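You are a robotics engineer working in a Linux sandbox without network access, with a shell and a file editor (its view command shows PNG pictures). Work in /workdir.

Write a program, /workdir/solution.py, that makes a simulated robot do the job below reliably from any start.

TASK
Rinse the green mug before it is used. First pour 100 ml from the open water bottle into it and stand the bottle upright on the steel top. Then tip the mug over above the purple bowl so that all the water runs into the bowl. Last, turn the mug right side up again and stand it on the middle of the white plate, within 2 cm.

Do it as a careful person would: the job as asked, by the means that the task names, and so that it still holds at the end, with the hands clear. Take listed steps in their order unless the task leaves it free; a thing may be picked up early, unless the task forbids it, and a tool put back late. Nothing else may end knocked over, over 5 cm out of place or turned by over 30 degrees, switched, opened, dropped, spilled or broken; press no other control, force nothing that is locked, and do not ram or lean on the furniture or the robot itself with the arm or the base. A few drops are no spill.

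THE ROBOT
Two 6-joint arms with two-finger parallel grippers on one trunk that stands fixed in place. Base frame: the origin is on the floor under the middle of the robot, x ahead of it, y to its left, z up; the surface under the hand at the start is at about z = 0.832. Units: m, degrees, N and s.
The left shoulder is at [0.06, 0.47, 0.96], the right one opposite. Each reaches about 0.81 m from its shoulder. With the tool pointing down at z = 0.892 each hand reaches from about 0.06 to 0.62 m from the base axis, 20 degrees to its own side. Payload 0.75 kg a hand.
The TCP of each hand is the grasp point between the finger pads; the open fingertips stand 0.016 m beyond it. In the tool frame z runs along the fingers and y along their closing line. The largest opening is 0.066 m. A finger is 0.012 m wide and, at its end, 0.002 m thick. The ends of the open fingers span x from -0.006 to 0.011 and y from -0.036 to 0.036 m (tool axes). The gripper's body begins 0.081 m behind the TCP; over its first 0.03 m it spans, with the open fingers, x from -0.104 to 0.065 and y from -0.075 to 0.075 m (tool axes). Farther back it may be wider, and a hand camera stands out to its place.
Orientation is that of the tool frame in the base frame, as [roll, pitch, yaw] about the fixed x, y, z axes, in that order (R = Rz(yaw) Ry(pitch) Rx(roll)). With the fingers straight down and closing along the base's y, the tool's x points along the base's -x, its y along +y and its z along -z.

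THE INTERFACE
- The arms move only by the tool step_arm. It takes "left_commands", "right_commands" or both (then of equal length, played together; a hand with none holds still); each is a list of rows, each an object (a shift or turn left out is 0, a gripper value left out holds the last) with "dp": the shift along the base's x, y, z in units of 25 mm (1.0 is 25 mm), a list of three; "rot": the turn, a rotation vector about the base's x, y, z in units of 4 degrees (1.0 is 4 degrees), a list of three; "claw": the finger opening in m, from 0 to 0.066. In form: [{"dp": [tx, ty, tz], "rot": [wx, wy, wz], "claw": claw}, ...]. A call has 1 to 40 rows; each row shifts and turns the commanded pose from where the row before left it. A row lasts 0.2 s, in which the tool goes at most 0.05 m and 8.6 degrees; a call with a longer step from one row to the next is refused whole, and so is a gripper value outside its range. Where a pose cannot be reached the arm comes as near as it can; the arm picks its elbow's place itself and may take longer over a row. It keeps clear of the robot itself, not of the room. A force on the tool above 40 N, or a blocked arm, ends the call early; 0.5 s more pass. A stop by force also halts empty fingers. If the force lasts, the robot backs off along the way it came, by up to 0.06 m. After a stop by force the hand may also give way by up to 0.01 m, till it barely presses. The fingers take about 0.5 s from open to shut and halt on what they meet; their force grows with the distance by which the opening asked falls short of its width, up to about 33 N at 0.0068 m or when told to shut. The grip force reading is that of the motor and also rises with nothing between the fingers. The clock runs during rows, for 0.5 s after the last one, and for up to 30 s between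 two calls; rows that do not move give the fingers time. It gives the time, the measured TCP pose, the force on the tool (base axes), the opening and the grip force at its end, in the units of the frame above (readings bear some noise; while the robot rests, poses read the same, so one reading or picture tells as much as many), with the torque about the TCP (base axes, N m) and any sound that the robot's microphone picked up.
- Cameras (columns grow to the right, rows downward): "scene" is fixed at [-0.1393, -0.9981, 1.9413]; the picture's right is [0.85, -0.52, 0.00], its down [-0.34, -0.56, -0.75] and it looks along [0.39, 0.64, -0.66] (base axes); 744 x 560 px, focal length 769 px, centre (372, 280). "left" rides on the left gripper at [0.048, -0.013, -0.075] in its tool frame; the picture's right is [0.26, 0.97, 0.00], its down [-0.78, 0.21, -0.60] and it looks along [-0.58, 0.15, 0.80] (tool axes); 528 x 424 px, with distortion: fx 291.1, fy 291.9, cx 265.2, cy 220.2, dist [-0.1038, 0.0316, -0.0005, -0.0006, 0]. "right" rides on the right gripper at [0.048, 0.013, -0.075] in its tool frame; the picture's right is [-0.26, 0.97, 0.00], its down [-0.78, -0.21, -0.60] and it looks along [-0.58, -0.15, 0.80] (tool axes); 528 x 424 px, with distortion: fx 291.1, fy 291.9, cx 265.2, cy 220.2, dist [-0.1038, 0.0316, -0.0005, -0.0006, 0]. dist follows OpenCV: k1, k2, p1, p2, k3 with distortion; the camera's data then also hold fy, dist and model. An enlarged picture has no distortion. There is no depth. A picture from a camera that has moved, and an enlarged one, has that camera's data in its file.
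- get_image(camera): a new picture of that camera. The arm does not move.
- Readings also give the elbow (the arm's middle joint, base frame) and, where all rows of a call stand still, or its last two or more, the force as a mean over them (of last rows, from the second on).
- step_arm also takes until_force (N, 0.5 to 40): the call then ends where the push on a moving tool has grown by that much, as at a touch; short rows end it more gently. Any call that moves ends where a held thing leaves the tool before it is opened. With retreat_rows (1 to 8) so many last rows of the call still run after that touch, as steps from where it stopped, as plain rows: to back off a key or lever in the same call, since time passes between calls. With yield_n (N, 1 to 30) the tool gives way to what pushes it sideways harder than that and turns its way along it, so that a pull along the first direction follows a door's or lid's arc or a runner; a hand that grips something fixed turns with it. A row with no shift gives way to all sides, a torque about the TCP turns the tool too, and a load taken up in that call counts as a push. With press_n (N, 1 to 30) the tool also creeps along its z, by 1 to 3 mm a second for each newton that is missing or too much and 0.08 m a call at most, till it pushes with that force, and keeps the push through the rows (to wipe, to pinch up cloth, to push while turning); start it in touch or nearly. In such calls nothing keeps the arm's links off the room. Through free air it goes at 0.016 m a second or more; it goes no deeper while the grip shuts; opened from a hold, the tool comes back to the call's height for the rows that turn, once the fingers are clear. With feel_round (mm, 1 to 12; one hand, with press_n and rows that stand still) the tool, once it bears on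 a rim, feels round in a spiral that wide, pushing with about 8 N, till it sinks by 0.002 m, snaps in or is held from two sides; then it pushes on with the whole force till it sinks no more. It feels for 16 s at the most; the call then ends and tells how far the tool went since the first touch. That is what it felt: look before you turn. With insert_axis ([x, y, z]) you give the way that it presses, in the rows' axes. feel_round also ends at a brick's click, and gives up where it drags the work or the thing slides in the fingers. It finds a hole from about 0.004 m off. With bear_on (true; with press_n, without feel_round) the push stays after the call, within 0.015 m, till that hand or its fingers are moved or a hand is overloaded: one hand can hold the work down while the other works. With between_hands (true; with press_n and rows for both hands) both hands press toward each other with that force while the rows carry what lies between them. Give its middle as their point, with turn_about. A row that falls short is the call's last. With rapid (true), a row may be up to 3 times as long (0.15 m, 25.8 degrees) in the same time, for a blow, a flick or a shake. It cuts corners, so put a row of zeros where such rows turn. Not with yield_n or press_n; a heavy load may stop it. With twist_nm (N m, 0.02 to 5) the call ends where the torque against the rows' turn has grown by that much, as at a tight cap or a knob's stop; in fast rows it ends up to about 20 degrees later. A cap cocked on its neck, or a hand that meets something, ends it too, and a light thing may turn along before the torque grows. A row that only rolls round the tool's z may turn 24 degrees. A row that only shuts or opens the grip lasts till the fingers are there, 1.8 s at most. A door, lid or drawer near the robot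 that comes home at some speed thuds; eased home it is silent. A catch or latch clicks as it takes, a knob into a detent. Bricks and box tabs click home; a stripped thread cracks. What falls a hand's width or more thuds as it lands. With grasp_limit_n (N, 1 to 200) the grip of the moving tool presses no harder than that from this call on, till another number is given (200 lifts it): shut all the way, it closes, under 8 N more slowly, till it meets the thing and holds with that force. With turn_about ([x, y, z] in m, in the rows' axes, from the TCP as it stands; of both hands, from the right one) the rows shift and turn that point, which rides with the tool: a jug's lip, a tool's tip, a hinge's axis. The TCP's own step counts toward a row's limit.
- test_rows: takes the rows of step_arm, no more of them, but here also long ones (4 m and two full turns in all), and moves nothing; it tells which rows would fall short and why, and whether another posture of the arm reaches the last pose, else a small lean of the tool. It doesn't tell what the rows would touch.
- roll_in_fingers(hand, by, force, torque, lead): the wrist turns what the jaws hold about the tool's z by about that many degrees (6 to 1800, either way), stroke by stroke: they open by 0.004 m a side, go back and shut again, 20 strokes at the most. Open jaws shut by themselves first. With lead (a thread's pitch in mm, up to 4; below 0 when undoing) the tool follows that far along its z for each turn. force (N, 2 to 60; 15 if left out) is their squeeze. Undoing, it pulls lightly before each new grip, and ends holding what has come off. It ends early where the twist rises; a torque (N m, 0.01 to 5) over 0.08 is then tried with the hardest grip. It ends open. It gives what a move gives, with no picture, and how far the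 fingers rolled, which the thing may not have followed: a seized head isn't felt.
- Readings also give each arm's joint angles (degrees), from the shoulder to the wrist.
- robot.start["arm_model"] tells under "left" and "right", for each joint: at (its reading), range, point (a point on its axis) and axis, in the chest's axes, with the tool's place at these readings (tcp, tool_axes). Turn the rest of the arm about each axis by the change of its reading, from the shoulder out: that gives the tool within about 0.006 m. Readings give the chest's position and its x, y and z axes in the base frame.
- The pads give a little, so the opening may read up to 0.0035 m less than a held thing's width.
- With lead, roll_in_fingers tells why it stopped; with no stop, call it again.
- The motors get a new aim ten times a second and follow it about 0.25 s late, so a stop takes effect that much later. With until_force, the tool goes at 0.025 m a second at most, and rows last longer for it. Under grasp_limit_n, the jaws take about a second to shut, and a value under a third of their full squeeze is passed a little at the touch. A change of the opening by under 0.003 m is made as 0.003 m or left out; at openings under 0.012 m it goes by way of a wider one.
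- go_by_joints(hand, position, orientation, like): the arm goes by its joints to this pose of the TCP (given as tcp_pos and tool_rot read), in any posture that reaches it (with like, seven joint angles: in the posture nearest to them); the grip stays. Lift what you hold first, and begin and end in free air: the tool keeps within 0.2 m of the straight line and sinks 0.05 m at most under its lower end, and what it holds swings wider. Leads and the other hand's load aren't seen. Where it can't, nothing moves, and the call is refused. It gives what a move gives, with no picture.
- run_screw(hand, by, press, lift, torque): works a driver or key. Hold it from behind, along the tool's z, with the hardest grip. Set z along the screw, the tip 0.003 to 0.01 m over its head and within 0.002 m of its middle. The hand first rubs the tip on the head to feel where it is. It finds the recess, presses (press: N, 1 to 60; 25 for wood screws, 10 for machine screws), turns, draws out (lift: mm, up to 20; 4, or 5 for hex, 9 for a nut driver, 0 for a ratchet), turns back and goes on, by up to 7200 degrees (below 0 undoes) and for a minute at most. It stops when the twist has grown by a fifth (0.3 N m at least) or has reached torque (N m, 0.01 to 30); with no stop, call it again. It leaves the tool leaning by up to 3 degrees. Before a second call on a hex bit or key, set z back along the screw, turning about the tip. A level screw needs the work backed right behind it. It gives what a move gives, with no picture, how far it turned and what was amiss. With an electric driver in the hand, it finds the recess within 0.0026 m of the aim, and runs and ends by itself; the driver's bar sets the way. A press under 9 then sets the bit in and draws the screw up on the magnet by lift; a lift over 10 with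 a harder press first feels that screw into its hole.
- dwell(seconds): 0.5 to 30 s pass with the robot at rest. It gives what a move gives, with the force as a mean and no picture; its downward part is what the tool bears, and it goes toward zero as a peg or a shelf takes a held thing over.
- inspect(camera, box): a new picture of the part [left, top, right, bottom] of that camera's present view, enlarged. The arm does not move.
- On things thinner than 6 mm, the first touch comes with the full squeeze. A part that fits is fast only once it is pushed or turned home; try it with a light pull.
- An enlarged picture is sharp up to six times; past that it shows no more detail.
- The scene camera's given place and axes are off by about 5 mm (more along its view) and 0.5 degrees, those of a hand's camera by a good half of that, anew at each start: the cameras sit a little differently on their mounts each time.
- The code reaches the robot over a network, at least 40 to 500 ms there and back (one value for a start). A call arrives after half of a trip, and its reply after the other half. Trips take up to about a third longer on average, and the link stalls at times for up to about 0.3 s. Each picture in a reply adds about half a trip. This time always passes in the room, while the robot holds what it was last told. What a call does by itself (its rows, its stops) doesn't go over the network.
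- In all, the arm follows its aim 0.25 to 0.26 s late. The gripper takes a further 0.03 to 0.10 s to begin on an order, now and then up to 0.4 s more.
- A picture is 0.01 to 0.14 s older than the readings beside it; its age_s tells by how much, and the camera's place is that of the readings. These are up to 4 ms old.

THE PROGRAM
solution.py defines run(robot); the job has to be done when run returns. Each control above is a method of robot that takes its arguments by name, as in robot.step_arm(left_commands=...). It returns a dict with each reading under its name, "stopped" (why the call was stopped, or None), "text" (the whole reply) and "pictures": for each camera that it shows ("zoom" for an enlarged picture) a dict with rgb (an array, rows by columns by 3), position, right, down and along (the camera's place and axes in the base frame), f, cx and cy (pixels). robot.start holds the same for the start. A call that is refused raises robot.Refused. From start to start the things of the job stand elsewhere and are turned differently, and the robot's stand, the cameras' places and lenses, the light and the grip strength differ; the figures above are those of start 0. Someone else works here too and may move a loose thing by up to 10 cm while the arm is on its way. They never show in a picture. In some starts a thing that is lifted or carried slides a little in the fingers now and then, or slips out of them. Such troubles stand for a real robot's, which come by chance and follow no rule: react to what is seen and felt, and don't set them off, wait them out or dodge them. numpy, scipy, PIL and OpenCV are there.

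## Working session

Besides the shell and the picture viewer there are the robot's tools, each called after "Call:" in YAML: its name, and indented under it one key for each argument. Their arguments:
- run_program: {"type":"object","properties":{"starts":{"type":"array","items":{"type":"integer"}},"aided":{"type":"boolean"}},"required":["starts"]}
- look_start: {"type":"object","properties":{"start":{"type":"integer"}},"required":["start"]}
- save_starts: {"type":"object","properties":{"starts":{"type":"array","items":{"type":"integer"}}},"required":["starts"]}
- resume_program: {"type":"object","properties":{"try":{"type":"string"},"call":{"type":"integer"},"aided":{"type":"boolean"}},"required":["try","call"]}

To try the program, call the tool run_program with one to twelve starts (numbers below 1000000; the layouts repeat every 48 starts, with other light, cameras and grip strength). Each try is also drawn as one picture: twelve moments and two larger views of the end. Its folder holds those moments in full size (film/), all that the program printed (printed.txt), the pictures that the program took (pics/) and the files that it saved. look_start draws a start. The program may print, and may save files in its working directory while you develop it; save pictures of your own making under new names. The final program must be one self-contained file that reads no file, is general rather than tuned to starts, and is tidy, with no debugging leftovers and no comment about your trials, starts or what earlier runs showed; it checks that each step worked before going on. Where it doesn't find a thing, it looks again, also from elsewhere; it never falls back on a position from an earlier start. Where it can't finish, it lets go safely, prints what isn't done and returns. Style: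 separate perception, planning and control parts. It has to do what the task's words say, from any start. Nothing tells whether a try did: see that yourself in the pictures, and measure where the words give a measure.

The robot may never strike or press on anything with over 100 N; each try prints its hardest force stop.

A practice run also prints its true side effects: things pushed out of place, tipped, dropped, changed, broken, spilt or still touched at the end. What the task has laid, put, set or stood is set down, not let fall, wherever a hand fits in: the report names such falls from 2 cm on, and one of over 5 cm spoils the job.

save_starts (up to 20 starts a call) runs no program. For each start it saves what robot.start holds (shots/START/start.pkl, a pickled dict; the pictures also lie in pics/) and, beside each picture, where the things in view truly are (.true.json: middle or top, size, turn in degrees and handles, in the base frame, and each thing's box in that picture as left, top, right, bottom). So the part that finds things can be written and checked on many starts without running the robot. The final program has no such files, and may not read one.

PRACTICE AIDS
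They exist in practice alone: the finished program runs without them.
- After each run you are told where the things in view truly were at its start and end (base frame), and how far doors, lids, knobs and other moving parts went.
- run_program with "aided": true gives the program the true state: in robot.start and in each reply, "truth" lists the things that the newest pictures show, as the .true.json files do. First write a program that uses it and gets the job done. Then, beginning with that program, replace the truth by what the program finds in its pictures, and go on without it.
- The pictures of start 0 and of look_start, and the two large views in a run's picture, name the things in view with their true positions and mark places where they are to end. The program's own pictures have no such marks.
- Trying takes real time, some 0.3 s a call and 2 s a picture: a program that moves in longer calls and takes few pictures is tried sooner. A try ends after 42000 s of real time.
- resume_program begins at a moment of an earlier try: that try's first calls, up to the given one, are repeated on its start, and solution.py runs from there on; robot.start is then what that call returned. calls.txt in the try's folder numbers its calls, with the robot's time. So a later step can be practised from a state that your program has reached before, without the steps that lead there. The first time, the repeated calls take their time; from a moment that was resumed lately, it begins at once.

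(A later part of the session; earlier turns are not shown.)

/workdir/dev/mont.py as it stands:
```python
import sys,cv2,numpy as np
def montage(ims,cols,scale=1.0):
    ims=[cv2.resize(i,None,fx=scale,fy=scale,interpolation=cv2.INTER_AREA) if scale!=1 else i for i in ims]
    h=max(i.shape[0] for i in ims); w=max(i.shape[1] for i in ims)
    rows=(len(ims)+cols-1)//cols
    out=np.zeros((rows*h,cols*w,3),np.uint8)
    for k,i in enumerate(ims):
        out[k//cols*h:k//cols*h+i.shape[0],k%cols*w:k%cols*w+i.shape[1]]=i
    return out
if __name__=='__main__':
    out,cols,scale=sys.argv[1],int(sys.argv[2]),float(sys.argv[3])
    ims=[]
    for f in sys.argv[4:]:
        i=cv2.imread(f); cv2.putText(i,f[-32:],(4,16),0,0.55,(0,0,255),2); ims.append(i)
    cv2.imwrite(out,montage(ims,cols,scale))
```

```bash
cd /workdir; cat src/j_hands.py src/l_job.py
```

```text
# ======================================================================================
# Control: handling the mug and the bottle
# ======================================================================================

class Hand:
    """An arm that takes one thing, carries it and sets it down."""
    shape = HELD_WIDTHS = None
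    SQUEEZES = (200.0, 200.0)                    # limit of the grip at first, and after several slips
    HOVER = 0.04                                 # height from which a load is felt down
    MOST_SLIDE = 0.02                            # of the load's foot, before it is gripped anew

    def __init__(self, work, arm):
        self.work, self.arm, self.camera, self.linkage = work, arm, arm.camera, arm.linkage
        self.in_hand = None                      # pose of the held thing in the tool frame
        self.as_gripped = None                   # the same when it was gripped
        self.way_out = []                        # tool poses that lead from here to free air
        self.slips = 0

    def room(self):
        return self.work.room(self.arm)

    def close_in(self, seen, approach, tolerances):
        """Go through the tool poses `approach(seen)`, looking and aiming anew at all but the last."""
        for stage, tolerance in enumerate(tolerances):
            for attempt in range(4):
                if stage or attempt:
                    tools = approach(seen)
                    self.way_out = tools[max(stage - 1, 0)::-1]
                    self.arm.move(tools[stage], step=0.012)
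                    self.arm.settle(tools[stage], within=0.6 * tolerance)
                now = self.sight(seen, stage)
                if now is None or now.gap(seen)[0] > (0.03 if stage else 0.06):
                    raise Lost(f"the {self.shape.name} is not where it was")
                seen = now
                print("  stage", stage, "off", (approach(seen)[stage].p - self.arm.pose.p) * 1e3, round(self.arm.pose.gap(approach(seen)[stage])[1], 1))  #DBG
                if self.arm.pose.gap(approach(seen)[stage])[0] < tolerance:
                    break
        tools = approach(seen)
        self.way_out = tools[-2::-1]
        self.arm.move(tools[-1], step=0.008)
        self.arm.settle(tools[-1], within=0.003, tries=2)
        return seen

    def grip(self, in_hand):
        self.arm.grip(0.0, float(np.interp(self.slips, [0, 3], self.SQUEEZES)))
        print("  gripped", self.arm.width)  #DBG
        self.in_hand = self.as_gripped = in_hand
        track(self, "grip")  #DBG
        self.check_hold()

    def holds(self):
        return self.in_hand and not self.arm.lost_load and self.HELD_WIDTHS[0] < self.arm.width < self.HELD_WIDTHS[1]

    def check_hold(self):
        if not self.holds():
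            raise Lost(f"the {self.shape.name} is not in the fingers")

    def measure_hold(self):
        """See how the load sits in the fingers now. Gives how far it has slid since the last look."""
        self.check_hold()
        before, self.in_hand = self.in_hand, self.seen_hold() or self.in_hand
        return self.slide_since(before)

    def slide_since(self, in_hand):
        return self.in_hand.gap(in_hand)[0]

    def check_seat(self, most_slide):
        print("    slide", self.shape.name, round(self.slide_since(self.as_gripped) * 1e3, 1))  #DBG
        if self.slide_since(self.as_gripped) > most_slide:
            self.slips += 1
            raise Lost(f"the {self.shape.name} has slid too far in the fingers")

    def carry(self, *tools, **pace):
        self.arm.move(*tools, **pace)
        track(self, "carry")  #DBG
        self.check_hold()

    def hovering(self, pose):
        return self.linkage.hoisted(self.tool_for(pose), self.HOVER)

    def lower(self, pose):
        """Bring the load down onto its support, which it should meet at this pose."""
        self.arm.settle(self.hovering(pose), within=0.003, tries=2)
        track(self, "hover")  #DBG
        if not self.arm.lower_to_touch(self.tool_for(pose)):
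            raise Trouble(f"the {self.shape.name} met no support")
        track(self, "down")  #DBG

    def let_go(self):
        """Open the fingers and take them out into free air."""
        way = self.way_off(self.arm.pose @ self.in_hand) if self.in_hand else self.way_out
        self.arm.grip(Arm.OPEN, rows=8 if self.arm.width < 0.02 else 1)
        self.in_hand, self.way_out = None, []
        self.arm.retreat(way)


class MugHand(Hand):
    shape, HELD_WIDTHS = Mug, (0.0015, 0.02)

    def __init__(self, work, arm):
        super().__init__(work, arm)
        self.error = np.zeros(3)                 # of the arm's readings, as last found at the mug
        self.drift = None                        # how the mug has shifted on being let go on the plate
        self.placings = 0                        # how often it has been stood on the plate's middle
        self.first_look = None                   # how the mug showed on gripping
        self.tipping = None                      # the plan by which the mug is being turned over

    def room_as_read(self):
        """The room with the things where the arm's readings have them."""
        return self.room().shifted(self.error)

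    def way_off(self, mug):
        return way_off_mug(self.linkage, levelled(mug, mug.p), self.in_hand)

    def tool_for(self, mug):
        return holding(self.linkage, mug, self.in_hand.inverse())

    def sight(self, expected, stage):
        return self.camera.sight_near(Mug, expected, 0.035 if stage else 0.07)

    def find_handle(self):
        """Look down on the mug to learn how it is turned."""
        mug = self.work.things[Mug]
        self.work.go_to(self.arm, first_good(overhead_options(self.linkage, self.room()), "look at the mug"))
        body = self.sight(mug, 0)
        seen = body and handle_yaw(self.camera.look_closely(body(0.08 * UP), 0.085), body)
        if seen is None:
            raise Lost("the mug or its handle does not show")
        self.work.things[Mug] = standing(mug.p, seen.yaw, mug.p[2])

    def take(self, posture, grasp):
        """Centre the open fingers over the mug's wall, lower them on either side of it and grip."""
        mug = self.work.things[Mug]
        self.work.go_to(self.arm, posture)
        seen = self.close_in(mug, lambda pose: mug_approach(self.linkage, pose, grasp), (0.06, 0.004))
        self.error = np.clip(seen.p - mug.p, -0.03, 0.03)
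        self.arm.grip(0.02, rows=4)
        self.grip(grasp.inverse())
        self.first_look = gripped_mug(self.camera.look_in_hand(), self.in_hand)
        print("@@ took", round(azimuth_of(grasp.p)), round(wrap(grasp.yaw - azimuth_of(grasp.p))), self.arm.width, (self.error * 1e3).round(), "lean", round(180 - self.arm.pose.tilt))  #DBG

    def seen_hold(self):
        slide = mug_slide(self.camera.look_in_hand(), self.first_look)
        return slide and slide @ self.as_gripped

    def carry_to(self, goal, most_slide=Hand.MOST_SLIDE):
        """Carry the mug low over the top to above this pose, seeing at each step how it is held."""
        for pose in low_way(self.linkage, self.room_as_read(), self.arm.pose @ self.in_hand, goal, self.in_hand.inverse()):
            self.carry(self.tool_for(pose), step=0.0115, turn=7.5)
            self.measure_hold()
            self.check_seat(most_slide)

    def set_down(self, goal):
        self.lower(goal)
        self.work.things[Mug] = goal.shifted(-self.error)
        self.let_go()

    def put_back(self):
        """Stand the mug at the nearest flat place."""
        self.turn_back()
        self.work.refresh(Plate, Bowl)
        self.measure_hold()
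        mug = self.arm.pose @ self.in_hand
        goal = Pose(rot_z(mug.yaw), flat_place(self.room_as_read(), mug.p))
        self.carry_to(goal, most_slide=np.inf)
        self.set_down(goal)

    def relocate(self):
        """Take the mug from above and stand it where it can be filled and taken up again."""
        things = self.work.things
        goal = first_good(filling_options(self.linkage, self.work.right.linkage, self.room()), "place the mug for filling")
        print("@@ relocate", goal.p)  #DBG
        on_plate, plate = goal.p[2] > TOP_Z, things[Plate]
        self.take(*first_good(mug_move_options(self.linkage, self.room(), things[Mug], goal), "move the mug"))
        self.work.refresh(Plate, Bowl)
        if level_distance(things[Plate].p, plate.p) > 0.02 or not on_plate and self.room().without(Mug).vacancy(goal.p) < 0.065:
            raise Lost("the place for filling has changed")
        if on_plate:
            self.work.watch_plate()
        self.carry_to(goal.shifted(self.error))
        if on_plate:
            self.lower_onto_plate(goal.shifted(-plate.p))
        else:
            self.set_down(goal.shifted(self.error))
        print("@@ stood", brief(truth_of(self.arm.robot, camera="left").get("mug")), round(goal.yaw))  #DBG

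    def turn_through(self, postures, pace):
        """Go through these postures, the mug's tilt changing by `pace` at each step."""
        self.arm.trace(joint_line(self.arm.joints, *postures, step=np.array([2.0, 1.5, 3.0, 6.0, pace, 7.0])))

    def turn_back(self):
        """Turn the hand upright, and bring the mug down beside the bowl."""
        if self.tipping:
            nearest = np.argmin(np.abs(TIP_TILTS - (180.0 - self.arm.pose.tilt)))
            self.turn_through(self.tipping.back[nearest::-1], 5.1)
            beside, self.tipping = self.tipping.beside, None
            if self.holds():
                self.carry(self.tool_for(beside), step=0.015)

    def tipping_plan(self):
        return plan_tipping(self.linkage, self.room_as_read(), self.in_hand.inverse())

    def bring_beside_bowl(self):
        """Carry the mug until the bowl is seen to stand beside it."""
        things = self.work.things
        for _ in range(3):
            before = things[Bowl]
            self.carry_to(self.tipping_plan().beside)
            if not self.work.refresh(Bowl):
                self.overlook_bowl()
            if level_distance(things[Bowl].p, before.p) < 0.03:
                return
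        raise Lost("the bowl does not stay where it was")

    def overlook_bowl(self):
        """Raise the mug until the hand's camera sees past it, and note where the bowl is."""
        self.tipping = self.tipping_plan()
        self.turn_through(self.tipping.back[:3], 3.4)
        self.carry(self.linkage.hoisted(self.arm.pose, 0.08), step=0.015)
        camera = self.camera.looking_past([self.in_hand(hull) for hull in MUG_HULLS])
        seen = camera.sight_near(Bowl, self.room_as_read().things[Bowl], 0.13)
        print("@@ overlook", seen and (seen.p - self.error - self.work.things[Bowl].p, seen.tilt))  #DBG
        if seen and seen.tilt < 10.0:
            self.work.things[Bowl] = standing(seen.p - self.error)
        self.turn_back()

    def empty(self):
        """Take the mug and hold it over the bowl, mouth down, until it has drained."""
        arm, things = self.arm, self.work.things
        self.work.refresh(Mug, Plate, Bowl)
        self.take(*first_good(rinse_options(self.linkage, self.room(), things[Mug]), "take the mug", ample=0.5, least=0.05))
        self.bring_beside_bowl()
        bowl, tipping = things[Bowl], self.tipping_plan()
        if tipping.off > MOST_OFF:
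            raise Trouble("the bowl is out of reach")
        self.tipping = tipping
        self.turn_through(tipping.forth[:BRIMMING], 3.4)
        print("@@ brim", round(tipping.off, 3), (arm.joints - tipping.forth[BRIMMING - 1]).round(1), tip_error(self, bowl.shifted(self.error)))  #DBG
        self.work.refresh(Bowl)
        if level_distance(things[Bowl].p, bowl.p) > 0.04:
            raise Lost("the bowl was moved")
        if self.measure_hold() > 0.005:
            self.tipping = self.tipping_plan()
        self.turn_through(self.tipping.forth[BRIMMING - 1:], 1.5)
        arm.rest(1.5)
        print("@@ tipped", (arm.joints - self.tipping.forth[-1]).round(1), tip_error(self, bowl.shifted(self.error)))  #DBG
        self.measure_hold()
        if (arm.pose @ self.in_hand).tilt < 120.0:
            raise Trouble("the mug did not turn far enough")

    def stand_on_plate(self):
        """Turn the mug upright, stand it on the plate's middle, let go and see where it stands."""
        things = self.work.things
        self.turn_back()
        if self.in_hand is None:
            self.take(*first_good(mug_take_options(self.linkage, self.room(), things[Mug]), "take the mug", least=0.05))
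        self.work.refresh(Plate)
        self.work.watch_plate()
        self.measure_hold()
        well = things[Plate](Plate.well_height * UP) + self.error
        options = set_down_options(self.linkage, self.room_as_read(), self.arm.joints, self.in_hand.inverse(), well)
        goal = first_good(options, "set the mug down", ample=0.8, least=-1.0)
        self.carry_to(goal)
        yaw, drift = goal.yaw, self.drift
        if drift is None:                        # a leaning mug slides a little towards the shoulder as it is let go
            drift = -0.0004 * (self.arm.pose @ self.in_hand).tilt * heading(bearing(self.linkage, well))
        spot = standing(-Mug.middle * heading(yaw) - drift, yaw, Plate.well_height)
        self.lower_onto_plate(spot)
        axis = self.work.mug_from_plate(things[Mug])
        self.drift = (drift + np.clip(axis - spot.p, -0.012, 0.012)) / 2
        miss = max(np.hypot(*point[:2]) for point in (axis, axis + 2 * Mug.middle * heading(yaw)))
        print("@@ off", round(miss * 1e3, 1), "drift rad/tan", ((axis - spot.p) @ rot_z(bearing(self.linkage, things[Mug].p)) * 1e3).round(1), "axis", (axis * 1e3).round(), round(yaw))  #DBG
        self.placings += 1
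        if miss > np.interp(self.placings, [1, 4], [0.015, 0.018]):
            raise Trouble(f"the mug stands {miss * 1000:.0f} mm off the plate's middle")

    def lower_onto_plate(self, spot):
        """Aim and lower the mug until it is seen to stand at this pose from the plate's foot, and let go."""
        arm, things, touching = self.arm, self.work.things, False
        for attempt in range(8):
            self.measure_hold()
            mug = arm.pose @ self.in_hand
            guess = mug.shifted(-self.error)
            seen = self.work.mug_from_plate(guess.shifted(touching * (TOP_Z + spot.p[2] - guess.p[2]) * UP))
            goal, miss = spot.shifted(mug.p - seen), seen - spot.p - Mug.foot_radius * np.radians(mug.tilt) * UP
            print("  over plate", (miss * 1e3).round(1))  #DBG
            if touching and np.hypot(*miss[:2]) < 0.004 + 0.0006 * attempt and miss[2] < 0.014:
                break
            hover = self.hovering(goal)
            self.carry(self.linkage.hoisted(arm.pose, max(hover.p[2] - arm.pose.p[2], 0.0)), hover, step=0.012)
            arm.settle(hover, tries=3)
            touching = np.hypot(*miss[:2]) < 0.022
            if touching:
                self.lower(goal)
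        else:
            raise Trouble("the mug does not come to its place on the plate")
        things[Mug] = spot.shifted(things[Plate].p)
        self.let_go()


class BottleHand(Hand):
    shape, HELD_WIDTHS, SQUEEZES = Bottle, (0.05, 0.0645), (11.0, 14.0)       # its thin wall takes no hard grip

    def __init__(self, work, arm):
        super().__init__(work, arm)
        self.taken_from = None                   # the bottle's pose when it was gripped
        self.label = None                        # how the label showed on gripping
        self.trail = []                          # poses through which the bottle was carried since

    def way_off(self, bottle):
        return way_off_bottle(bottle, self.in_hand)

    def tool_for(self, bottle):
        return bottle @ self.in_hand.inverse()

    def sight(self, expected, stage):
        view = self.camera.look_closely(expected(Bottle.ring), 0.04 if stage else 0.085)
        return bottle_from_aside(view, expected, 0.03 if stage else 0.07)

    def take(self):
        """Centre the open fingers over the neck, slide them down the shoulder, grip and lift."""
        posture, azimuth = first_good(bottle_options(self.linkage, self.room()), "take the bottle")
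        self.work.go_to(self.arm, posture)
        seen = self.close_in(self.work.things[Bottle], lambda pose: bottle_approach(pose, azimuth), (0.06, 0.012, 0.0025))
        self.taken_from = standing(seen.p, azimuth, seen.p[2])
        self.grip(self.arm.pose.inverse() @ self.taken_from)
        self.label, self.trail = self.label_now(), []
        self.carry(self.arm.pose.shifted(BOTTLE_LIFT * UP), step=0.008)
        self.measure_hold()
        self.check_seat(self.MOST_SLIDE)

    def carry(self, *tools, **pace):
        self.trail += [tool @ self.in_hand for tool in tools]
        super().carry(*tools, **pace)

    def put_back(self):
        """Retrace the trail and stand the bottle where it was taken, or beside what has been moved there."""
        self.work.refresh(Plate, Bowl)
        known = self.work.things[Bottle]
        shift = vacant_shift(self.room().without(Bottle), known.p, Bottle.radius)
        remoteness = [np.dot(pose.gap(self.arm.pose @ self.in_hand), [1.0, 0.002]) for pose in self.trail]
        for leg in self.trail[int(np.argmin(remoteness)):0:-1], [self.trail[0].shifted(shift)]:
            self.measure_hold()
            if leg:
                self.arm.move(*map(self.tool_for, leg))
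        self.measure_hold()
        self.lower(self.taken_from.shifted(shift))
        self.work.things[Bottle], self.taken_from = known.shifted(shift), self.taken_from.shifted(shift)
        self.trail = []
        self.let_go()

    def label_now(self):
        return label_pattern(self.camera.look(), self.arm.pose @ self.as_gripped)

    def seen_hold(self):
        drop = label_drop(self.label, self.label_now())
        return None if drop is None else self.as_gripped @ Pose(p=-drop * UP)

    def stand(self):
        """Stand the bottle on the top and see that it is upright. One that fell there is taken again."""
        if self.trail:
            if self.in_hand is None:
                self.take()
            self.put_back()
            if self.sight(Pose(p=self.taken_from.p), 0) is None:
                raise Lost("the bottle does not show upright")
        self.work.go_home(self.arm)


# ======================================================================================
# Control: the job
# ======================================================================================

Step = namedtuple("Step", "name action needed")


class Job:
    ATTEMPTS = 6

    def __init__(self, robot):
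        self.work = Workplace(robot)
        self.mug, self.bottle = MugHand(self.work, self.work.left), BottleHand(self.work, self.work.right)
        self.troubles = (Trouble, robot.Refused, ValueError, ArithmeticError, cv2.error)
        self.millilitres = 0.0
        self.steps = [Step("pour 100 ml into the mug", self.fill, (Bottle, Mug, Bowl, Plate)),
                      Step("stand the bottle on the top", self.bottle.stand, (Bottle, Mug, Bowl, Plate)),
                      Step("empty the mug into the bowl", self.mug.empty, (Mug, Bowl, Plate)),
                      Step("stand the mug on the plate", self.mug.stand_on_plate, (Mug, Plate))]

    def run(self):
        """Do the steps in their order; after trouble, put things down, look anew and try again."""
        failures, looked = 0, False
        while self.steps and failures < self.ATTEMPTS:
            step = self.steps[0]
            looked = looked or self.attempt("look around", partial(self.look_around, step.needed))
            if looked and self.attempt(step.name, step.action):
                self.steps.pop(0)
                failures = 0
            else:
                failures, looked = failures + 1, False
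                self.withdraw()
        self.withdraw()
        print("Not done: " + "; ".join(step.name for step in self.steps) if self.steps else "The job is done.")

    def attempt(self, name, action):
        """Tells whether the action went through."""
        try:
            action()
        except self.troubles as trouble:
            print(f"Trouble while trying to {name}: {trouble}")
            if not isinstance(trouble, Trouble): print(__import__("traceback").format_exc())  #DBG
            return False
        return True

    def look_around(self, needed):
        self.work.survey(needed)
        self.mug.find_handle()

    def withdraw(self):
        """Put down what the hands hold and take them clear of the things."""
        self.attempt("turn the hand back", self.mug.turn_back)
        for hand in (self.bottle, self.mug):
            for _ in range(3):
                if hand.holds():
                    self.attempt(f"put the {hand.shape.name} down", hand.put_back)
            self.attempt("let go", hand.let_go)
            self.attempt("withdraw", partial(self.work.go_home, hand.arm))

    def fill(self):
        if self.millilitres >= Pouring.ENOUGH:
            return
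        work, left = self.work, self.work.left
        if filling_ease(left.linkage, work.right.linkage, work.room(left), work.things[Mug]) < 0.6:
            self.mug.relocate()
        work.go_to(left, first_good(watch_options(left.linkage, work.room(left)), "watch the mug"))
        work.refresh(Mug, Plate, Bowl)
        self.bottle.take()
        pouring = Pouring(work, self.bottle, self.millilitres)
        try:
            pouring.run()
        finally:
            self.millilitres = pouring.millilitres


def run(robot):
    Job(robot).run()
```

```bash
cd /workdir; cat src/g_plan.py
```

```text
# ======================================================================================
# Planning: the moves of the job
# ======================================================================================

Trial = namedtuple("Trial", "ease postures")
Trial.__doc__ = """How much room a path leaves to joint limits and things (1: ample), and its postures."""
IMPOSSIBLE = Trial(-1.0, None)

PINCH_DEPTH = 0.056                              # how far the fingers reach down the mug's wall
BOTTLE_GRIP_HEIGHT, BOTTLE_LIFT = 0.102, 0.07
BOTTLE_APPROACH = ((0.15, 0.19), (0.07, 0.212), (0.0, 0.228), (0.0, BOTTLE_GRIP_HEIGHT))   # short of the axis, height
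POUR_TILTS = np.arange(0.0, 111.0, 10.0)
TIP_TILTS = np.arange(0.0, 151.0, 10.0)
LEANING, BRIMMING = 3, 6                         # indices: a safe tilt, and that at which 100 ml reach the lip
EASY_SPAN, LONGEST_SPAN = 0.565, 0.592           # from shoulder to wrist
MOST_OFF = 0.085                                 # how far from the bowl's middle the water may start to run
BOWL_BERTH = 0.24                                # how far from the bowl's middle the mug is carried past
PLATE_SIDE = 0.032                               # how far off the plate's middle a mug still stands flat


def try_path(linkage, room, tools, start=None, load=None, lifted=0):
    """Try a path through these tool poses, from `start` or else from the better posture.

    `load` is what the hand holds, as balls in the tool frame. It needs room from the pose
    with the index `lifted` on; up to there it only rises from where it stands.
    """
    tools, laden = ([poses[0]] + glide(*poses, step=0.035, turn=11.0) for poses in (tools, tools[lifted:]))
    best = IMPOSSIBLE
    for first in linkage.postures(tools[0]) if start is None else [start]:
        path = linkage.track(first, tools) if start is not None or linkage.slack(first) > 0 else None
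        if path is None:
            continue
        gap = min(room.clearance(linkage.balls(q)) for q in path)
        ease = min(gap / 0.028, min(map(linkage.slack, path)) / 10.0, min(abs(q[4]) for q in path) / 15.0)
        if load is not None:
            ease = min(ease, min(room.clearance(placed(load, tool), with_top=False) for tool in laden) / 0.028,
                       (linkage.longest_lever - max(map(linkage.lever, path))) / 0.05)
        best = max(best, Trial(ease, path), key=lambda trial: trial.ease)
    return best


def first_good(options, what, ample=0.95, least=0.3):
    """The plan of the first of these (ease, plan) pairs with ample room, else the roomiest that will do."""
    best = (least, None)
    for option in options:
        best = max(best, option, key=lambda pair: pair[0])
        if best[0] >= ample:
            break
    print("    plan", what, round(best[0], 2))  #DBG
    if best[1] is None:
        raise Trouble(f"found no way to {what}")
    return best[1]


def bearing(linkage, place):
    return azimuth_of(place - linkage.shoulder)


def lifted_clear(room, tool, balls, gap):
    """The tool pose raised until these balls, given in its frame, clear everything by `gap`."""
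    for _ in range(40):
        if room.clearance(placed(balls, tool)) >= gap:
            break
        tool = tool.shifted(0.005 * UP)
    return tool


def vacant_shift(room, place, radius):
    """The least level shift that takes a round thing at this place clear of the others."""
    shifts = lattice([-0.1, -0.1, 0.0], [0.1, 0.1, 0.0], 0.01)
    return min((shift for shift in shifts if room.vacancy(place + shift) > radius + 0.012
                and shift[0] > min(-0.001, room.front_x + radius - place[0])), key=np.linalg.norm, default=np.zeros(3))


def flat_place(room, place):
    """The nearest place at which the mug stands flat: in the plate's well or on the bare top."""
    plate = room.things[Plate]
    if level_distance(place, plate.p) < 0.11:
        return plate.p + circle(0.8 * PLATE_SIDE, Plate.well_height, azimuth_of(place - plate.p))
    return standing(place + vacant_shift(room.without(Mug), place, Mug.radius + 0.02), z=plate.p[2]).p


def load_of(shape, in_hand):
    return placed(BODIES[shape], in_hand)


def gaze_options(linkage, room, target, elevation, distance, turns, above_fingers=0.0):
    for turn in turns:
        tool = gazing(linkage, target, bearing(linkage, target) + turn, elevation, distance, above_fingers)
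        trial = try_path(linkage, room, [tool])
        yield min(trial.ease, (0.592 - linkage.span(tool)) / 0.02), trial.postures and trial.postures[0]


def lookout_options(linkage, room, target):
    """Postures, higher than any of the things, from which a hand's camera surveys the top."""
    for elevation, distance in ((72.0, 0.46), (60.0, 0.50)):
        yield from gaze_options(linkage, room, target, elevation, distance, (0.0, 25.0, -25.0), above_fingers=6.0)


def overhead_options(linkage, room):
    """Postures from which a hand's camera looks down on the mug, as steeply as the arm reaches."""
    for elevation in (76.0, 64.0, 52.0):
        yield from gaze_options(linkage, room, room.things[Mug](0.09 * UP), elevation, 0.27, (35.0, 60.0, 20.0, -35.0, 0.0), 9.0)


def wall_grasps(linkage, mug):
    """Tool poses, in the mug's frame, that pinch its wall from above, clear of the handle.
    Those on the shoulder's side come first."""
    for offset in (0.0, 35.0, -35.0, 70.0, -70.0, 115.0, -115.0, 180.0):
        angle = wrap(bearing(linkage, mug.p) + 180.0 + offset - mug.yaw)
        for camera_side in (90.0, -90.0) if abs(angle) >= 55.0 else ():
            R = pointing(angle + camera_side, 90.0, camera_above=True)
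            yield Pose(R, circle(0.0365, Mug.height - PINCH_DEPTH, angle) - R @ FINGERTIP)


def reaching(linkage, tool, pivot, spans=(0.572, 0.586)):
    """The tool pose, leant about `pivot` towards the shoulder as far as the arm's length demands.
    The arm is stretched from the first span to the second only as the lean grows large."""
    for lean in np.arange(0.0, 55.0, 0.5):
        if linkage.span(tool) <= np.interp(lean, [8.0, 20.0], spans):
            break
        tool = tool.turned(0.5 * heading(bearing(linkage, pivot) - 90.0), pivot)
    return tool


def drawn_in(linkage, tool):
    """The tool pose, leant so that the arm is bent enough to swing freely."""
    return reaching(linkage, tool, tool(FINGERTIP), spans=(EASY_SPAN, EASY_SPAN))


def holding(linkage, mug, grasp):
    """Tool pose that holds the mug at this pose; far out, the mug has to lean on the edge of its foot."""
    return reaching(linkage, mug @ grasp, mug.p - Mug.foot_radius * heading(bearing(linkage, mug.p)))


def way_off_mug(linkage, mug, in_hand):
    """Tool poses that draw the open fingers out of the mug and go on to where all of it shows."""
    tool = mug @ in_hand.inverse()
    above, aside = tool @ Pose(p=[0.0, 0.0, -PINCH_DEPTH - 0.022]), tool @ Pose(p=[0.045, 0.0, -PINCH_DEPTH - 0.075])
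    return [reaching(linkage, above, above(FINGERTIP)), drawn_in(linkage, aside)]


def mug_approach(linkage, mug, grasp):
    tool = mug @ grasp
    return [*way_off_mug(linkage, mug, grasp.inverse())[::-1], reaching(linkage, tool, tool(-0.013 * UP))]


def mug_leaving(linkage, mug, grasp):
    return [holding(linkage, mug, grasp), *way_off_mug(linkage, mug, grasp.inverse())]


def lean_ease(tool):
    return (tool.tilt - 135.0) / 36.0


def low_way(linkage, room, mug, goal, grasp):
    """Upright poses of the held mug, a short step apart, that lead round the bowl to above `goal`.

    Its foot stays so low that a mug that slips comes to stand before it leaves the fingers.
    The hand turns the way round which its wrist allows.
    """
    bowl, plate = room.things[Bowl].p, room.things[Plate].p
    yaws = np.linspace(*(limit + (pose.yaw - limit) % 360.0 for pose in (mug, goal)
                         for limit in [bearing(linkage, pose.p) - grasp.yaw]))
    away = (np.linspace(mug.p, goal.p) - bowl) * [1, 1, 0]
    apart, gone = np.linalg.norm(away, axis=1), np.linspace(0.0, level_distance(mug.p, goal.p))
    berth = np.minimum(np.minimum(apart[0] + 2 * gone, apart[-1] + 2 * gone[::-1]), BOWL_BERTH)
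    way = np.column_stack([(bowl + unit(away) * np.maximum(apart, berth)[:, None])[:, :2], yaws])
    steps = np.cumsum(np.linalg.norm(np.diff(way, axis=0, prepend=way[:1]) / [0.045, 0.045, 45.0], axis=1))
    poses = []
    for step in np.linspace(0.0, steps[-1], int(steps[-1]) + 2):
        x, y, yaw = (np.interp(step, steps, column) for column in way.T)
        height = np.interp(level_distance((x, y), plate), [0.03, 0.07, 0.195, 0.235], [0.038, 0.048, 0.048, 0.03])
        poses.append(standing((x, y), yaw, plate[2] + height))
    return poses


def try_carry(linkage, room, before, grasp, goal, after=(), start=None):
    """Try to go on from the tool poses `before` with the mug, to above `goal` and through `after`."""
    way = [holding(linkage, pose, grasp) for pose in low_way(linkage, room, before[-1] @ grasp.inverse(), goal, grasp)]
    load = load_of(Mug, grasp.inverse())
    return try_path(linkage, room.without(Mug, Plate), [*before, *way, *after], start, load, lifted=len(before) + 1)


def mug_take_options(linkage, room, mug):
    """Ways to take the mug: first posture and grasp."""
    for grasp in wall_grasps(linkage, mug):
        tools = mug_approach(linkage, mug, grasp)
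        trial = try_path(linkage, room.without(Mug), tools)
        yield min(trial.ease, lean_ease(tools[-1])), trial.postures and (trial.postures[0], grasp)


def mug_move_options(linkage, room, mug, goal):
    """Ways to take the mug and stand it at `goal`: first posture and grasp."""
    for grasp in wall_grasps(linkage, goal):
        approach, leaving = mug_approach(linkage, mug, grasp), mug_leaving(linkage, goal, grasp)
        trial = try_carry(linkage, room, approach, grasp, goal, leaving)
        yield min(trial.ease, lean_ease(approach[-1]), lean_ease(leaving[0])), trial.postures and (trial.postures[0], grasp)


def tip_postures(linkage, room, base, lip, load, least_rise):
    """Postures that tilt the load in the arm's plane, each as low over the bowl as the rest of the way
    allows. Above the posture `base` it is mainly the shoulder that lowers it, below that the elbow."""
    lip_heights = room.things[Bowl].p[2] + Bowl.height + np.interp(TIP_TILTS, [0.0, 40.0, 60.0], [0.135, 0.11, 0.03])
    path, rise = [], least_rise
    for tilt, lip_height in zip(TIP_TILTS[::-1], lip_heights[::-1]):
        for rise in np.arange(rise, 45.1, 0.5):
            shoulder, elbow = (rise, min(0.25 * rise, 2.0)) if rise > 0.0 else (0.0, 2.0 * rise)
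            q = base + [0.0, -shoulder, -elbow, 0.0, shoulder + elbow - tilt, 0.0]
            tool = linkage.tool(q)
            balls = np.concatenate([linkage.balls(q), placed(load, tool)])
            if tool(lip)[2] > lip_height and room.clearance(balls, with_wall=False) > 0.025:
                break
        path.insert(0, q)
    return path


Tipping = namedtuple("Tipping", "beside forth back off")
Tipping.__doc__ = """The mug's pose beside the bowl before and after, a posture for each of the tipping tilts,
the same for the way back with the arm drawn in, and how far from the bowl's middle the water starts to run."""


def plan_tipping(linkage, room, grasp):
    """Turn the held mug over towards the shoulder, the pinched side going up and the foot clear of the wall."""
    lip = grasp.inverse()(circle(Mug.radius, Mug.height, azimuth_of(grasp.p) + 180.0))
    load, middle = load_of(Mug, grasp.inverse()), room.things[Bowl]((Bowl.height + 0.035) * UP)
    ahead = bearing(linkage, middle)
    upright, brimming = (pointing(ahead, 90.0 - tilt, camera_above=True) @ rot_z(90.0 * np.sign(lip[1]))
                         for tilt in TIP_TILTS[[0, BRIMMING]])
    best, fair = (middle - short * heading(ahead) - brimming @ (lip + linkage.HAND * UP) - linkage.shoulder
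                  for short in (0.025, 0.048))

    def postures_at(span, least_rise):
        reach = np.sqrt(span ** 2 - best[2] ** 2) * heading(ahead) + (best[2] - linkage.HAND) * UP
        base = linkage.postures(Pose(upright, linkage.shoulder + reach))[0]
        return tip_postures(linkage, room.without(Mug), base, lip, load, least_rise)

    widest = min(np.clip(EASY_SPAN, np.linalg.norm(fair), np.linalg.norm(best)), LONGEST_SPAN)
    for span in widest - np.arange(0.0, 0.1, 0.004):
        far = postures_at(span, -8.0)
        if max(placed(load, linkage.tool(q))[:, 0].max() for q in far) < Room.WALL_X - 0.028:
            break
    near = postures_at(min(span, EASY_SPAN), 0.0)
    beside = Pose(upright @ grasp.R.T, room.things[Bowl].p + circle(BOWL_BERTH, 0.03, 180.0 + ahead / 2))
    off = np.linalg.norm(linkage.tool(far[BRIMMING])(lip) - middle)
    return Tipping(beside, near[:LEANING + 1] + far[LEANING + 1:], near, off)


def rinse_options(linkage, room, mug):
    """Ways to take the filled mug so that it can be emptied: first posture and grasp."""
    for ease, take in mug_take_options(linkage, room, mug):
        if ease > 0.05:
            grasp = take[1]
            tipping = plan_tipping(linkage, room, grasp)
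            trial = try_carry(linkage, room, mug_approach(linkage, mug, grasp), grasp, tipping.beside)
            yield min(ease, trial.ease, (MOST_OFF + 0.01 - tipping.off) / 0.03), trial.postures and (trial.postures[0], grasp)


def set_down_options(linkage, room, start, grasp, place):
    """Poses at which the held mug can be stood at this place and left there."""
    for turn in (0.0, 25.0, -25.0, 60.0, -60.0, 120.0, -120.0):
        mug = standing(place, bearing(linkage, place) + 180.0 + turn - azimuth_of(grasp.p), place[2])
        leaving = mug_leaving(linkage, mug, grasp)
        trial = try_carry(linkage, room, [linkage.tool(start)], grasp, mug, leaving, start)
        yield min(trial.ease, lean_ease(leaving[0])), trial.postures and mug


def bottle_grasp(azimuth, short=0.0, height=BOTTLE_GRIP_HEIGHT):
    return Pose(pointing(azimuth, 0.0, camera_above=False), height * UP - short * heading(azimuth))


def bottle_approach(bottle, azimuth):
    """Tool poses that come up to the bottle's neck and slide down over its shoulder to the grasp."""
    return [standing(bottle.p, z=bottle.p[2]) @ bottle_grasp(azimuth, *stage) for stage in BOTTLE_APPROACH]


def way_off_bottle(bottle, in_hand):
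    """Tool poses that draw the open fingers off the bottle and to where its neck shows."""
    tool = bottle @ in_hand.inverse()
    return [tool.shifted(-0.03 * tool.axis + 0.01 * UP), bottle_approach(bottle, bottle.yaw)[0]]


def pour_pose(mug, ahead, tilt, lip_height):
    """Pose of the bottle as it leans to the left of `ahead`, its mouth nearing the mug's middle."""
    towards = heading(ahead + 90.0)
    R = from_rotvec(-tilt * heading(ahead)) @ rot_z(ahead)
    short = 0.012 + 0.13 * max(0.0, 1.0 - tilt / 50.0)
    return Pose(R, mug.p - short * towards + lip_height * UP - R @ [0.0, Bottle.mouth_radius, Bottle.height])


def lip_heights(linkage, room, ahead):
    """For each of the pouring tilts, how high the bottle's lip has to be for all to stay clear.

    The hand keeps its height while the water runs: an outstretched arm rises only by jerks."""
    grasp, mug = bottle_grasp(0.0), room.things[Mug]
    balls = np.concatenate([linkage.hand_balls, load_of(Bottle, grasp.inverse())])
    heights = []
    for tilt in POUR_TILTS:
        lowest = Mug.height + 0.028 + (Bottle.height - BOTTLE_GRIP_HEIGHT) * max(np.cos(np.radians(tilt)), -0.05)
        tool = pour_pose(mug, ahead, tilt, lowest) @ grasp
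        gap = np.interp(tilt, [40.0, 60.0], [0.045, 0.028])
        rise = max(lifted_clear(room.without(Mug), tool, balls, gap).p[2], lifted_clear(room, tool, balls, 0.018).p[2])
        heights.append(lowest + rise - tool.p[2])
    return np.maximum.accumulate(heights[::-1])[::-1]


Pour = namedtuple("Pour", "ahead lip_heights")


def pour_options(linkage, room, before=(), start=None):
    """Ways to go on from the tool poses `before` and pour from the held bottle into the mug."""
    room, mug, grasp = room.without(Bottle), room.things[Mug], bottle_grasp(0.0)
    for turn in (-10.0, -25.0, 5.0, -40.0, 20.0):
        ahead = bearing(linkage, mug.p) + turn
        pour = Pour(ahead, lip_heights(linkage, room, ahead))
        tools = [pour_pose(mug, ahead, *pair) @ grasp for pair in zip(POUR_TILTS, pour.lip_heights)]
        trial = try_path(linkage, room.without(Mug), [*before, *tools], start, load_of(Bottle, grasp.inverse()))
        yield trial.ease, trial.postures and (trial.postures[0], pour)


def bottle_options(linkage, room):
    """Ways to take the bottle so that it can be poured: first posture and azimuth of the fingers."""
    bottle = room.things[Bottle]
    for turn in (30.0, 45.0, 60.0, 75.0, 90.0, 105.0, 15.0, 0.0, -30.0, -60.0):
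        azimuth = bearing(linkage, bottle.p) + turn
        tools = bottle_approach(bottle, azimuth)
        tools.append(tools[-1].shifted(BOTTLE_LIFT * UP))
        if try_path(linkage, room.without(Bottle), tools).ease > 0.3:
            ease, plan = max(pour_options(linkage, room, tools), key=lambda pair: pair[0])
            yield ease, plan and (plan[0], azimuth)


def watch_options(linkage, room):
    """Postures from which a hand's camera sees into the mug while it is filled."""
    rim = room.things[Mug](Mug.height * UP)
    return gaze_options(linkage, room, rim, 60.0, 0.29, (35.0, 25.0, 50.0, -30.0, 65.0, -50.0), above_fingers=-15.0)


def witness_options(linkage, room, target):
    """Postures from which a free hand's camera sees the other hand bring the mug to `target`."""
    for elevation, distance in ((58.0, 0.42), (48.0, 0.50), (42.0, 0.60)):
        yield from gaze_options(linkage, room, target, elevation, distance, (0.0, 20.0, -20.0), above_fingers=-12.0)


def best_ease(options, enough=0.95):
    best = -1.0
    for ease, _ in options:
        best = max(best, ease)
        if best >= enough:
            break
    return best


def filling_ease(left, right, room, mug):
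    """How well the mug can be filled, watched and taken up again at this pose, in the left arm's room."""
    room = room.having(Mug, mug)
    steps = (pour_options(right, Room(room.things)), watch_options(left, room), mug_take_options(left, room, mug))
    if any(best_ease(options, 0.3) < 0.3 for options in steps):
        return -1.0
    return best_ease(bottle_options(right, Room(room.things)))


def free_places(left, right, room):
    """Places on the top between the things, the handiest first, each with the gap round the mug there."""
    mug, others = room.things[Mug], room.without(Mug)
    centres = np.array([pose.p for pose in room.things.values()])
    places = lattice([room.front_x + Mug.radius, centres[:, 1].min(), TOP_Z], [*centres[:, :2].max(axis=0), TOP_Z], 0.015)
    gaps = np.array([others.vacancy(place) - Mug.radius for place in places])

    def distances(point):
        return np.linalg.norm((places - point)[:, :2], axis=1)

    cost = (0.3 * distances(mug.p) + 3.0 * np.maximum(0.06 - gaps, 0.0)
            + 5.0 * np.maximum(distances(right.shoulder) - 0.66, 0.0) + 2.0 * np.maximum(distances(left.shoulder) - 0.61, 0.0)
            + 2.0 * np.maximum(0.24 - distances(room.things[Bottle].p), 0.0))
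    cost[gaps < 0.04] = np.inf
    for _ in range(8):
        if np.isinf(cost.min()):
            return
        best = np.argmin(cost)
        cost[distances(places[best]) < 0.04] = np.inf
        yield places[best], gaps[best]


def filling_options(left, right, room):
    """Poses at which the mug can be filled. Where the plate takes up all that both arms
    reach with a load, the side of the plate's well has to serve."""
    plate = room.things[Plate].p
    on_plate = [(plate + circle(PLATE_SIDE, Plate.well_height, bearing(right, plate) + turn), 0.04) for turn in (180.0, 120.0)]
    for place, gap in [*free_places(left, right, room), *on_plate]:
        for turn in (75.0, -75.0):
            goal = standing(place, bearing(left, place) + 180.0 + turn, place[2])
            ease = min(best_ease(mug_move_options(left, room, room.things[Mug], goal)), gap / 0.05)
            if ease > 0.3:
                yield min(ease, filling_ease(left, right, room, goal)), goal
                break
```

```bash
cd /workdir; awk '$0 ~ /19[0-9]\.|20[0-9]\.|21[0-9]\./' runs/069_start15/calls.txt | cut -c1-260 | head -40; ls runs/069_start15/film; ls runs/069_start15/pics | wc -l
```

```text
200 191.1 s step_arm
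201 191.3 s get_image
202 191.6 s get_image
203 194.1 s step_arm
204 195.5 s step_arm
205 203.4 s step_arm
206 207.4 s step_arm
207 208.8 s go_by_joints
208 209.0 s get_image
209 209.4 s inspect
210 209.7 s get_image
211 210.2 s inspect
212 210.6 s inspect
213 210.9 s inspect
214 213.3 s go_by_joints
215 213.5 s get_image
216 214.1 s inspect
217 214.4 s inspect
218 214.8 s inspect
219 215.1 s get_image
220 215.6 s inspect
221 216.0 s inspect
222 216.3 s inspect
223 218.8 s go_by_joints
00_0s.png
01_9s.png
02_45s.png
03_74s.png
04_107s.png
05_132s.png
06_164s.png
07_189s.png
08_215s.png
09_241s.png
10_261s.png
11_288s.png
376
```

View /workdir/runs/069_start15/film.png

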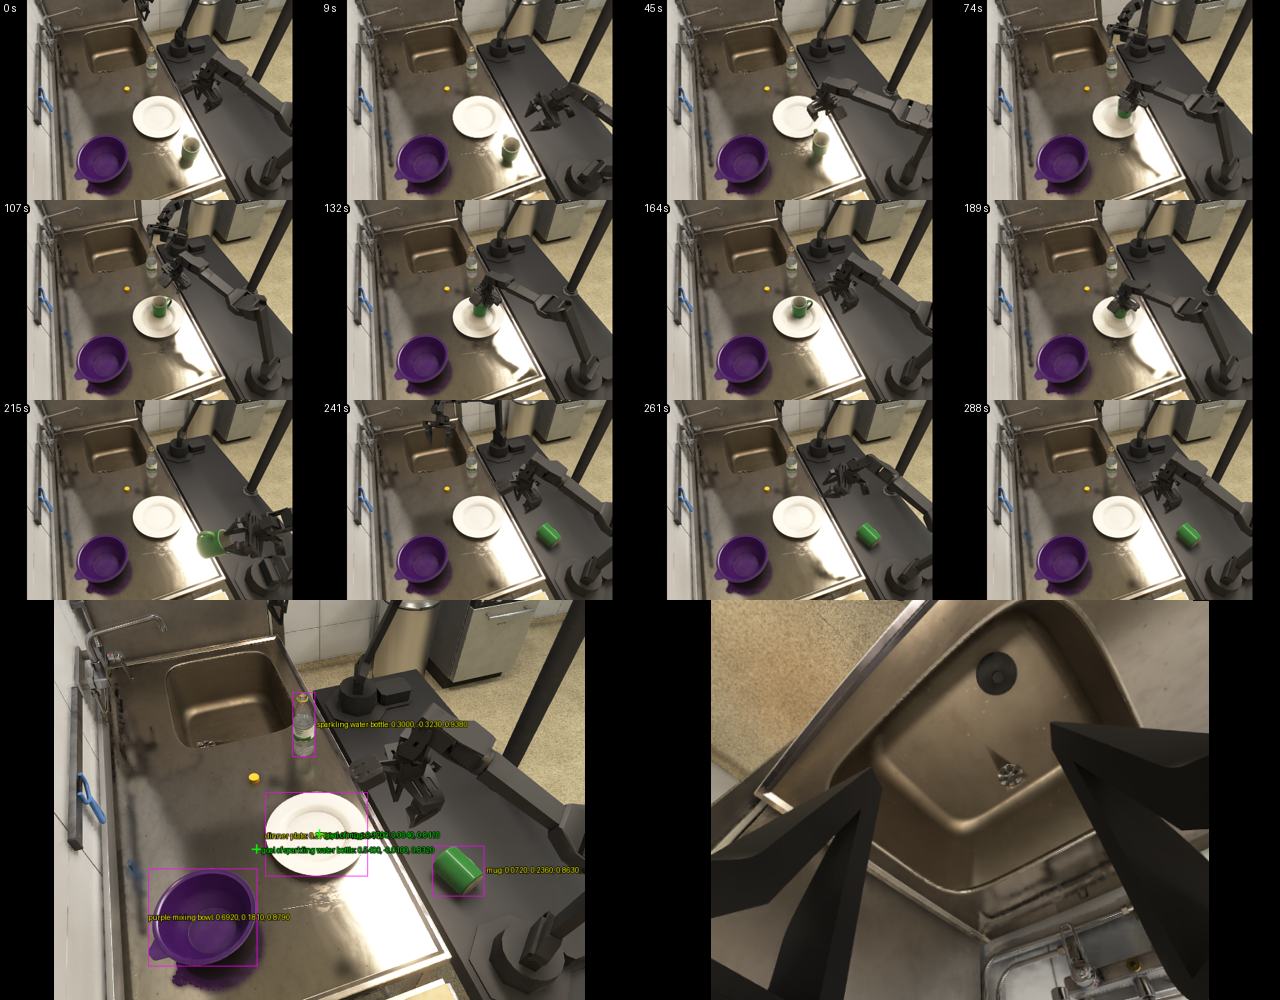

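```bash
cd /workdir; ls runs/069_start15/pics | grep png | sed -n 60,100p | tr '\n' ' '; grep -n "194\.\|left the tool" runs/069_start15/printed.txt | head; cat dev/dbg.py; cat dev/res.py
```

```text
088_zoom.png 090_right.png 091_zoom.png 093_left.png 099_left.png 112_left.png 113_left.png 114_right.png 115_zoom.png 116_right.png 117_zoom.png 121_left.png 122_scene.png 123_zoom.png 124_scene.png 125_zoom.png 126_scene.png 127_zoom.png 129_left.png 130_zoom.png 132_left.png 133_zoom.png 138_left.png 139_zoom.png 144_left.png 145_left.png 147_left.png 148_left.png 152_scene.png 153_zoom.png 154_scene.png 155_zoom.png 156_left.png 158_left.png 159_left.png 161_left.png 162_left.png 164_left.png 178_left.png 184_scene.png 185_zoom.png 9:@@ stop left stopped in row 6 (left hand):  [-0.7  1.7  0.4] [55. 33. 65.  0. 83. 70.] 0.541 194.1
10:Trouble while trying to empty the mug into the bowl: the left arm was stopped: stopped in row 6 (left hand): the held thing left the tool; the commanded pose is now the measured one
np.set_printoptions(precision=4,suppress=True,linewidth=200)
_N=[0]
def draw(view,edges,tag):
    im=np.ascontiguousarray(view.rgb[:,:,::-1].astype(np.uint8))
    im[view.free<.5]//=2
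    for e in edges:
        ok=np.broadcast_to(e.in_sight,len(e.points))
        for u,k in zip(view.project(e.points),ok):
            if k and np.abs(u).max()<3000: cv2.circle(im,(int(u[0]*8-4),int(u[1]*8-4)),6,(0,0,255),-1,cv2.LINE_AA,3)
    _N[0]+=1; cv2.imwrite('d%03d_%s.jpg'%(_N[0],tag),im)
def truth_of(robot,*names,camera='scene'):
    T={t['name'].split()[-1]:t for t in robot.get_image(camera=camera).get('truth',[])}
    for n in names: print('   TRUTH',{k:v for k,v in T.get(n,{}).items() if k not in('box',)})
    return T
import builtins
_log=open('log.txt','w')
def print(*a):
    s=' '.join(map(str,a)); _log.write(s+'\n'); _log.flush()
    if s.startswith('@@') or not s.startswith((' ','mount')): builtins.print(s)

def brief(t): return t and (t['centre'],t.get('tilt'))

def track(hand,tag):
    if 'truth' not in hand.arm.robot.start or hand.in_hand is None: return
    t=truth_of(hand.arm.robot,camera=hand.arm.side).get(hand.shape.name)
    if t is None: return print('    track',tag,'unseen')
    P=hand.arm.pose@hand.in_hand; c=P([0.019,0,0.0475] if hand.shape is Mug else [0,0,0.1065])
    print('    track',hand.shape.name,tag,round(hand.arm.time),'err',((np.array(t['centre'])-c)*1e3).round(0),'tilt',t.get('tilt',0),round(P.tilt),'at',t['centre'],'w',hand.arm.width)
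def tip_error(hand,bowl):
    T=truth_of(hand.arm.robot,camera='left'); T.update(truth_of(hand.arm.robot))
    if 'mug' not in T or 'bowl' not in T: return ''
    c=(hand.arm.pose@hand.in_hand)([0.019,0,0.0475]); e=(np.array(T['mug']['centre'])-T['bowl']['centre'])-(c-bowl([0,0,.0475]))
    return 'err rad/tan/z',(e@rot_z(bearing(hand.linkage,bowl.p))*1e3).round().tolist(),T['mug'].get('tilt'),'lever',round(hand.linkage.lever(hand.arm.joints),3)
def torques(arm,reply=None):
    L=arm.linkage; q=arm.joints; T=L.tool(q); out=[]
    for j in range(6):
        d=np.zeros(6); d[j]=0.01; U=L.tool(q+d); h=np.radians(0.01)
        out.append((arm.force@(U.p-T.p)+arm.torque@np.radians(to_rotvec(U.R@T.R.T)))/h)
    return np.array(out)
class Resumed:
    def __init__(s,robot):
        s._r=robot; s.start=dict(robot.dwell(seconds=0.5)); s.start['pictures']={}
        for c in('scene','left','right'):
            r=robot.get_image(camera=c); s.start['pictures'][c]=r['pictures'][c]
            if 'truth' in r: s.start['truth']=r['truth']
    def __getattr__(s,k): return getattr(s._r,k)
```

View /workdir/runs/069_start15/film/08_215s.png

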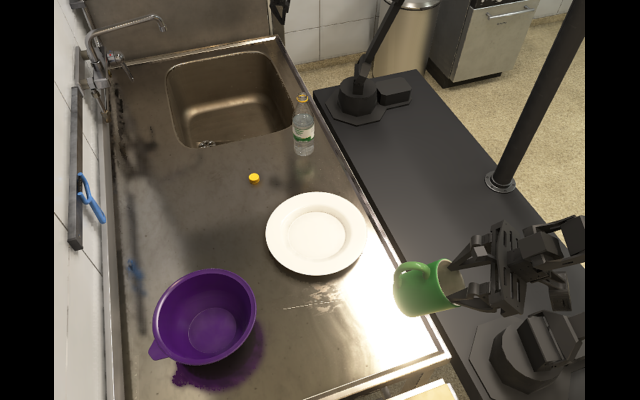

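```bash
cd /workdir; ls runs/069_start15/pics | grep png | grep -E "^(19[0-9]|20[0-9]|21[0-9])" | tr '\n' ' '; P=runs/069_start15/pics; python3 dev/mont.py /tmp/m129.png 2 1.0 $P/202_left.png $P/215_left.png $P/208_scene.png $P/210_scene.png; sed -n 195,208p runs/069_start15/calls.txt
```

```text
190_scene.png 191_zoom.png 192_scene.png 194_left.png 195_zoom.png 196_zoom.png 197_scene.png 198_zoom.png 199_scene.png 200_zoom.png 201_scene.png 202_zoom.png 204_left.png 205_zoom.png 208_left.png 209_zoom.png 212_left.png 213_zoom.png 218_left.png 195 185.2 s step_arm
196 187.4 s step_arm
197 188.9 s step_arm
198 189.1 s get_image
199 189.4 s get_image
200 191.1 s step_arm
201 191.3 s get_image
202 191.6 s get_image
203 194.1 s step_arm
204 195.5 s step_arm
205 203.4 s step_arm
206 207.4 s step_arm
207 208.8 s go_by_joints
208 209.0 s get_image[ WARN:0@0.008] global loadsave.cpp:275 findDecoder imread_('runs/069_start15/pics/202_left.png'): can't open/read file: check file path/integrity
[ WARN:0@0.008] global loadsave.cpp:275 findDecoder imread_('runs/069_start15/pics/215_left.png'): can't open/read file: check file path/integrity
[ WARN:0@0.008] global loadsave.cpp:275 findDecoder imread_('runs/069_start15/pics/208_scene.png'): can't open/read file: check file path/integrity
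[ WARN:0@0.008] global loadsave.cpp:275 findDecoder imread_('runs/069_start15/pics/210_scene.png'): can't open/read file: check file path/integrity
Traceback (most recent call last):
  File "/workdir/dev/mont.py", line 15, in <module>
    cv2.imwrite(out,montage(ims,cols,scale))
                    ~~~~~~~^^^^^^^^^^^^^^^^
  File "/workdir/dev/mont.py", line 4, in montage
    h=max(i.shape[0] for i in ims); w=max(i.shape[1] for i in ims)
  File "/workdir/dev/mont.py", line 4, in <genexpr>
    h=max(i.shape[0] for i in ims); w=max(i.shape[1] for i in ims)
          ^^^^^^^
AttributeError: 'NoneType' object has no attribute 'shape'
```

View /tmp/m129.png

```text
The path /tmp/m129.png does not exist. Please provide a valid path.
```

```bash
cd /workdir; ls runs/069_start15/pics | grep png | grep -E "^(21[0-9]|22[0-9]|23[0-9]|24[0-9])" | tr '\n' ' '
```

```text
212_left.png 213_zoom.png 218_left.png 220_left.png 222_left.png 223_left.png 230_scene.png 231_zoom.png 232_scene.png 233_zoom.png 234_zoom.png 235_zoom.png 237_left.png 238_zoom.png 239_zoom.png 240_zoom.png 241_scene.png 242_zoom.png 243_zoom.png 244_zoom.png 247_left.png 248_scene.png 249_zoom.png 
```

```bash
cd /workdir; P=runs/069_start15/pics; python3 dev/mont.py /tmp/m129.png 2 0.9 $P/223_left.png $P/237_left.png $P/230_scene.png $P/241_scene.png
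```

```text
(no output)
```

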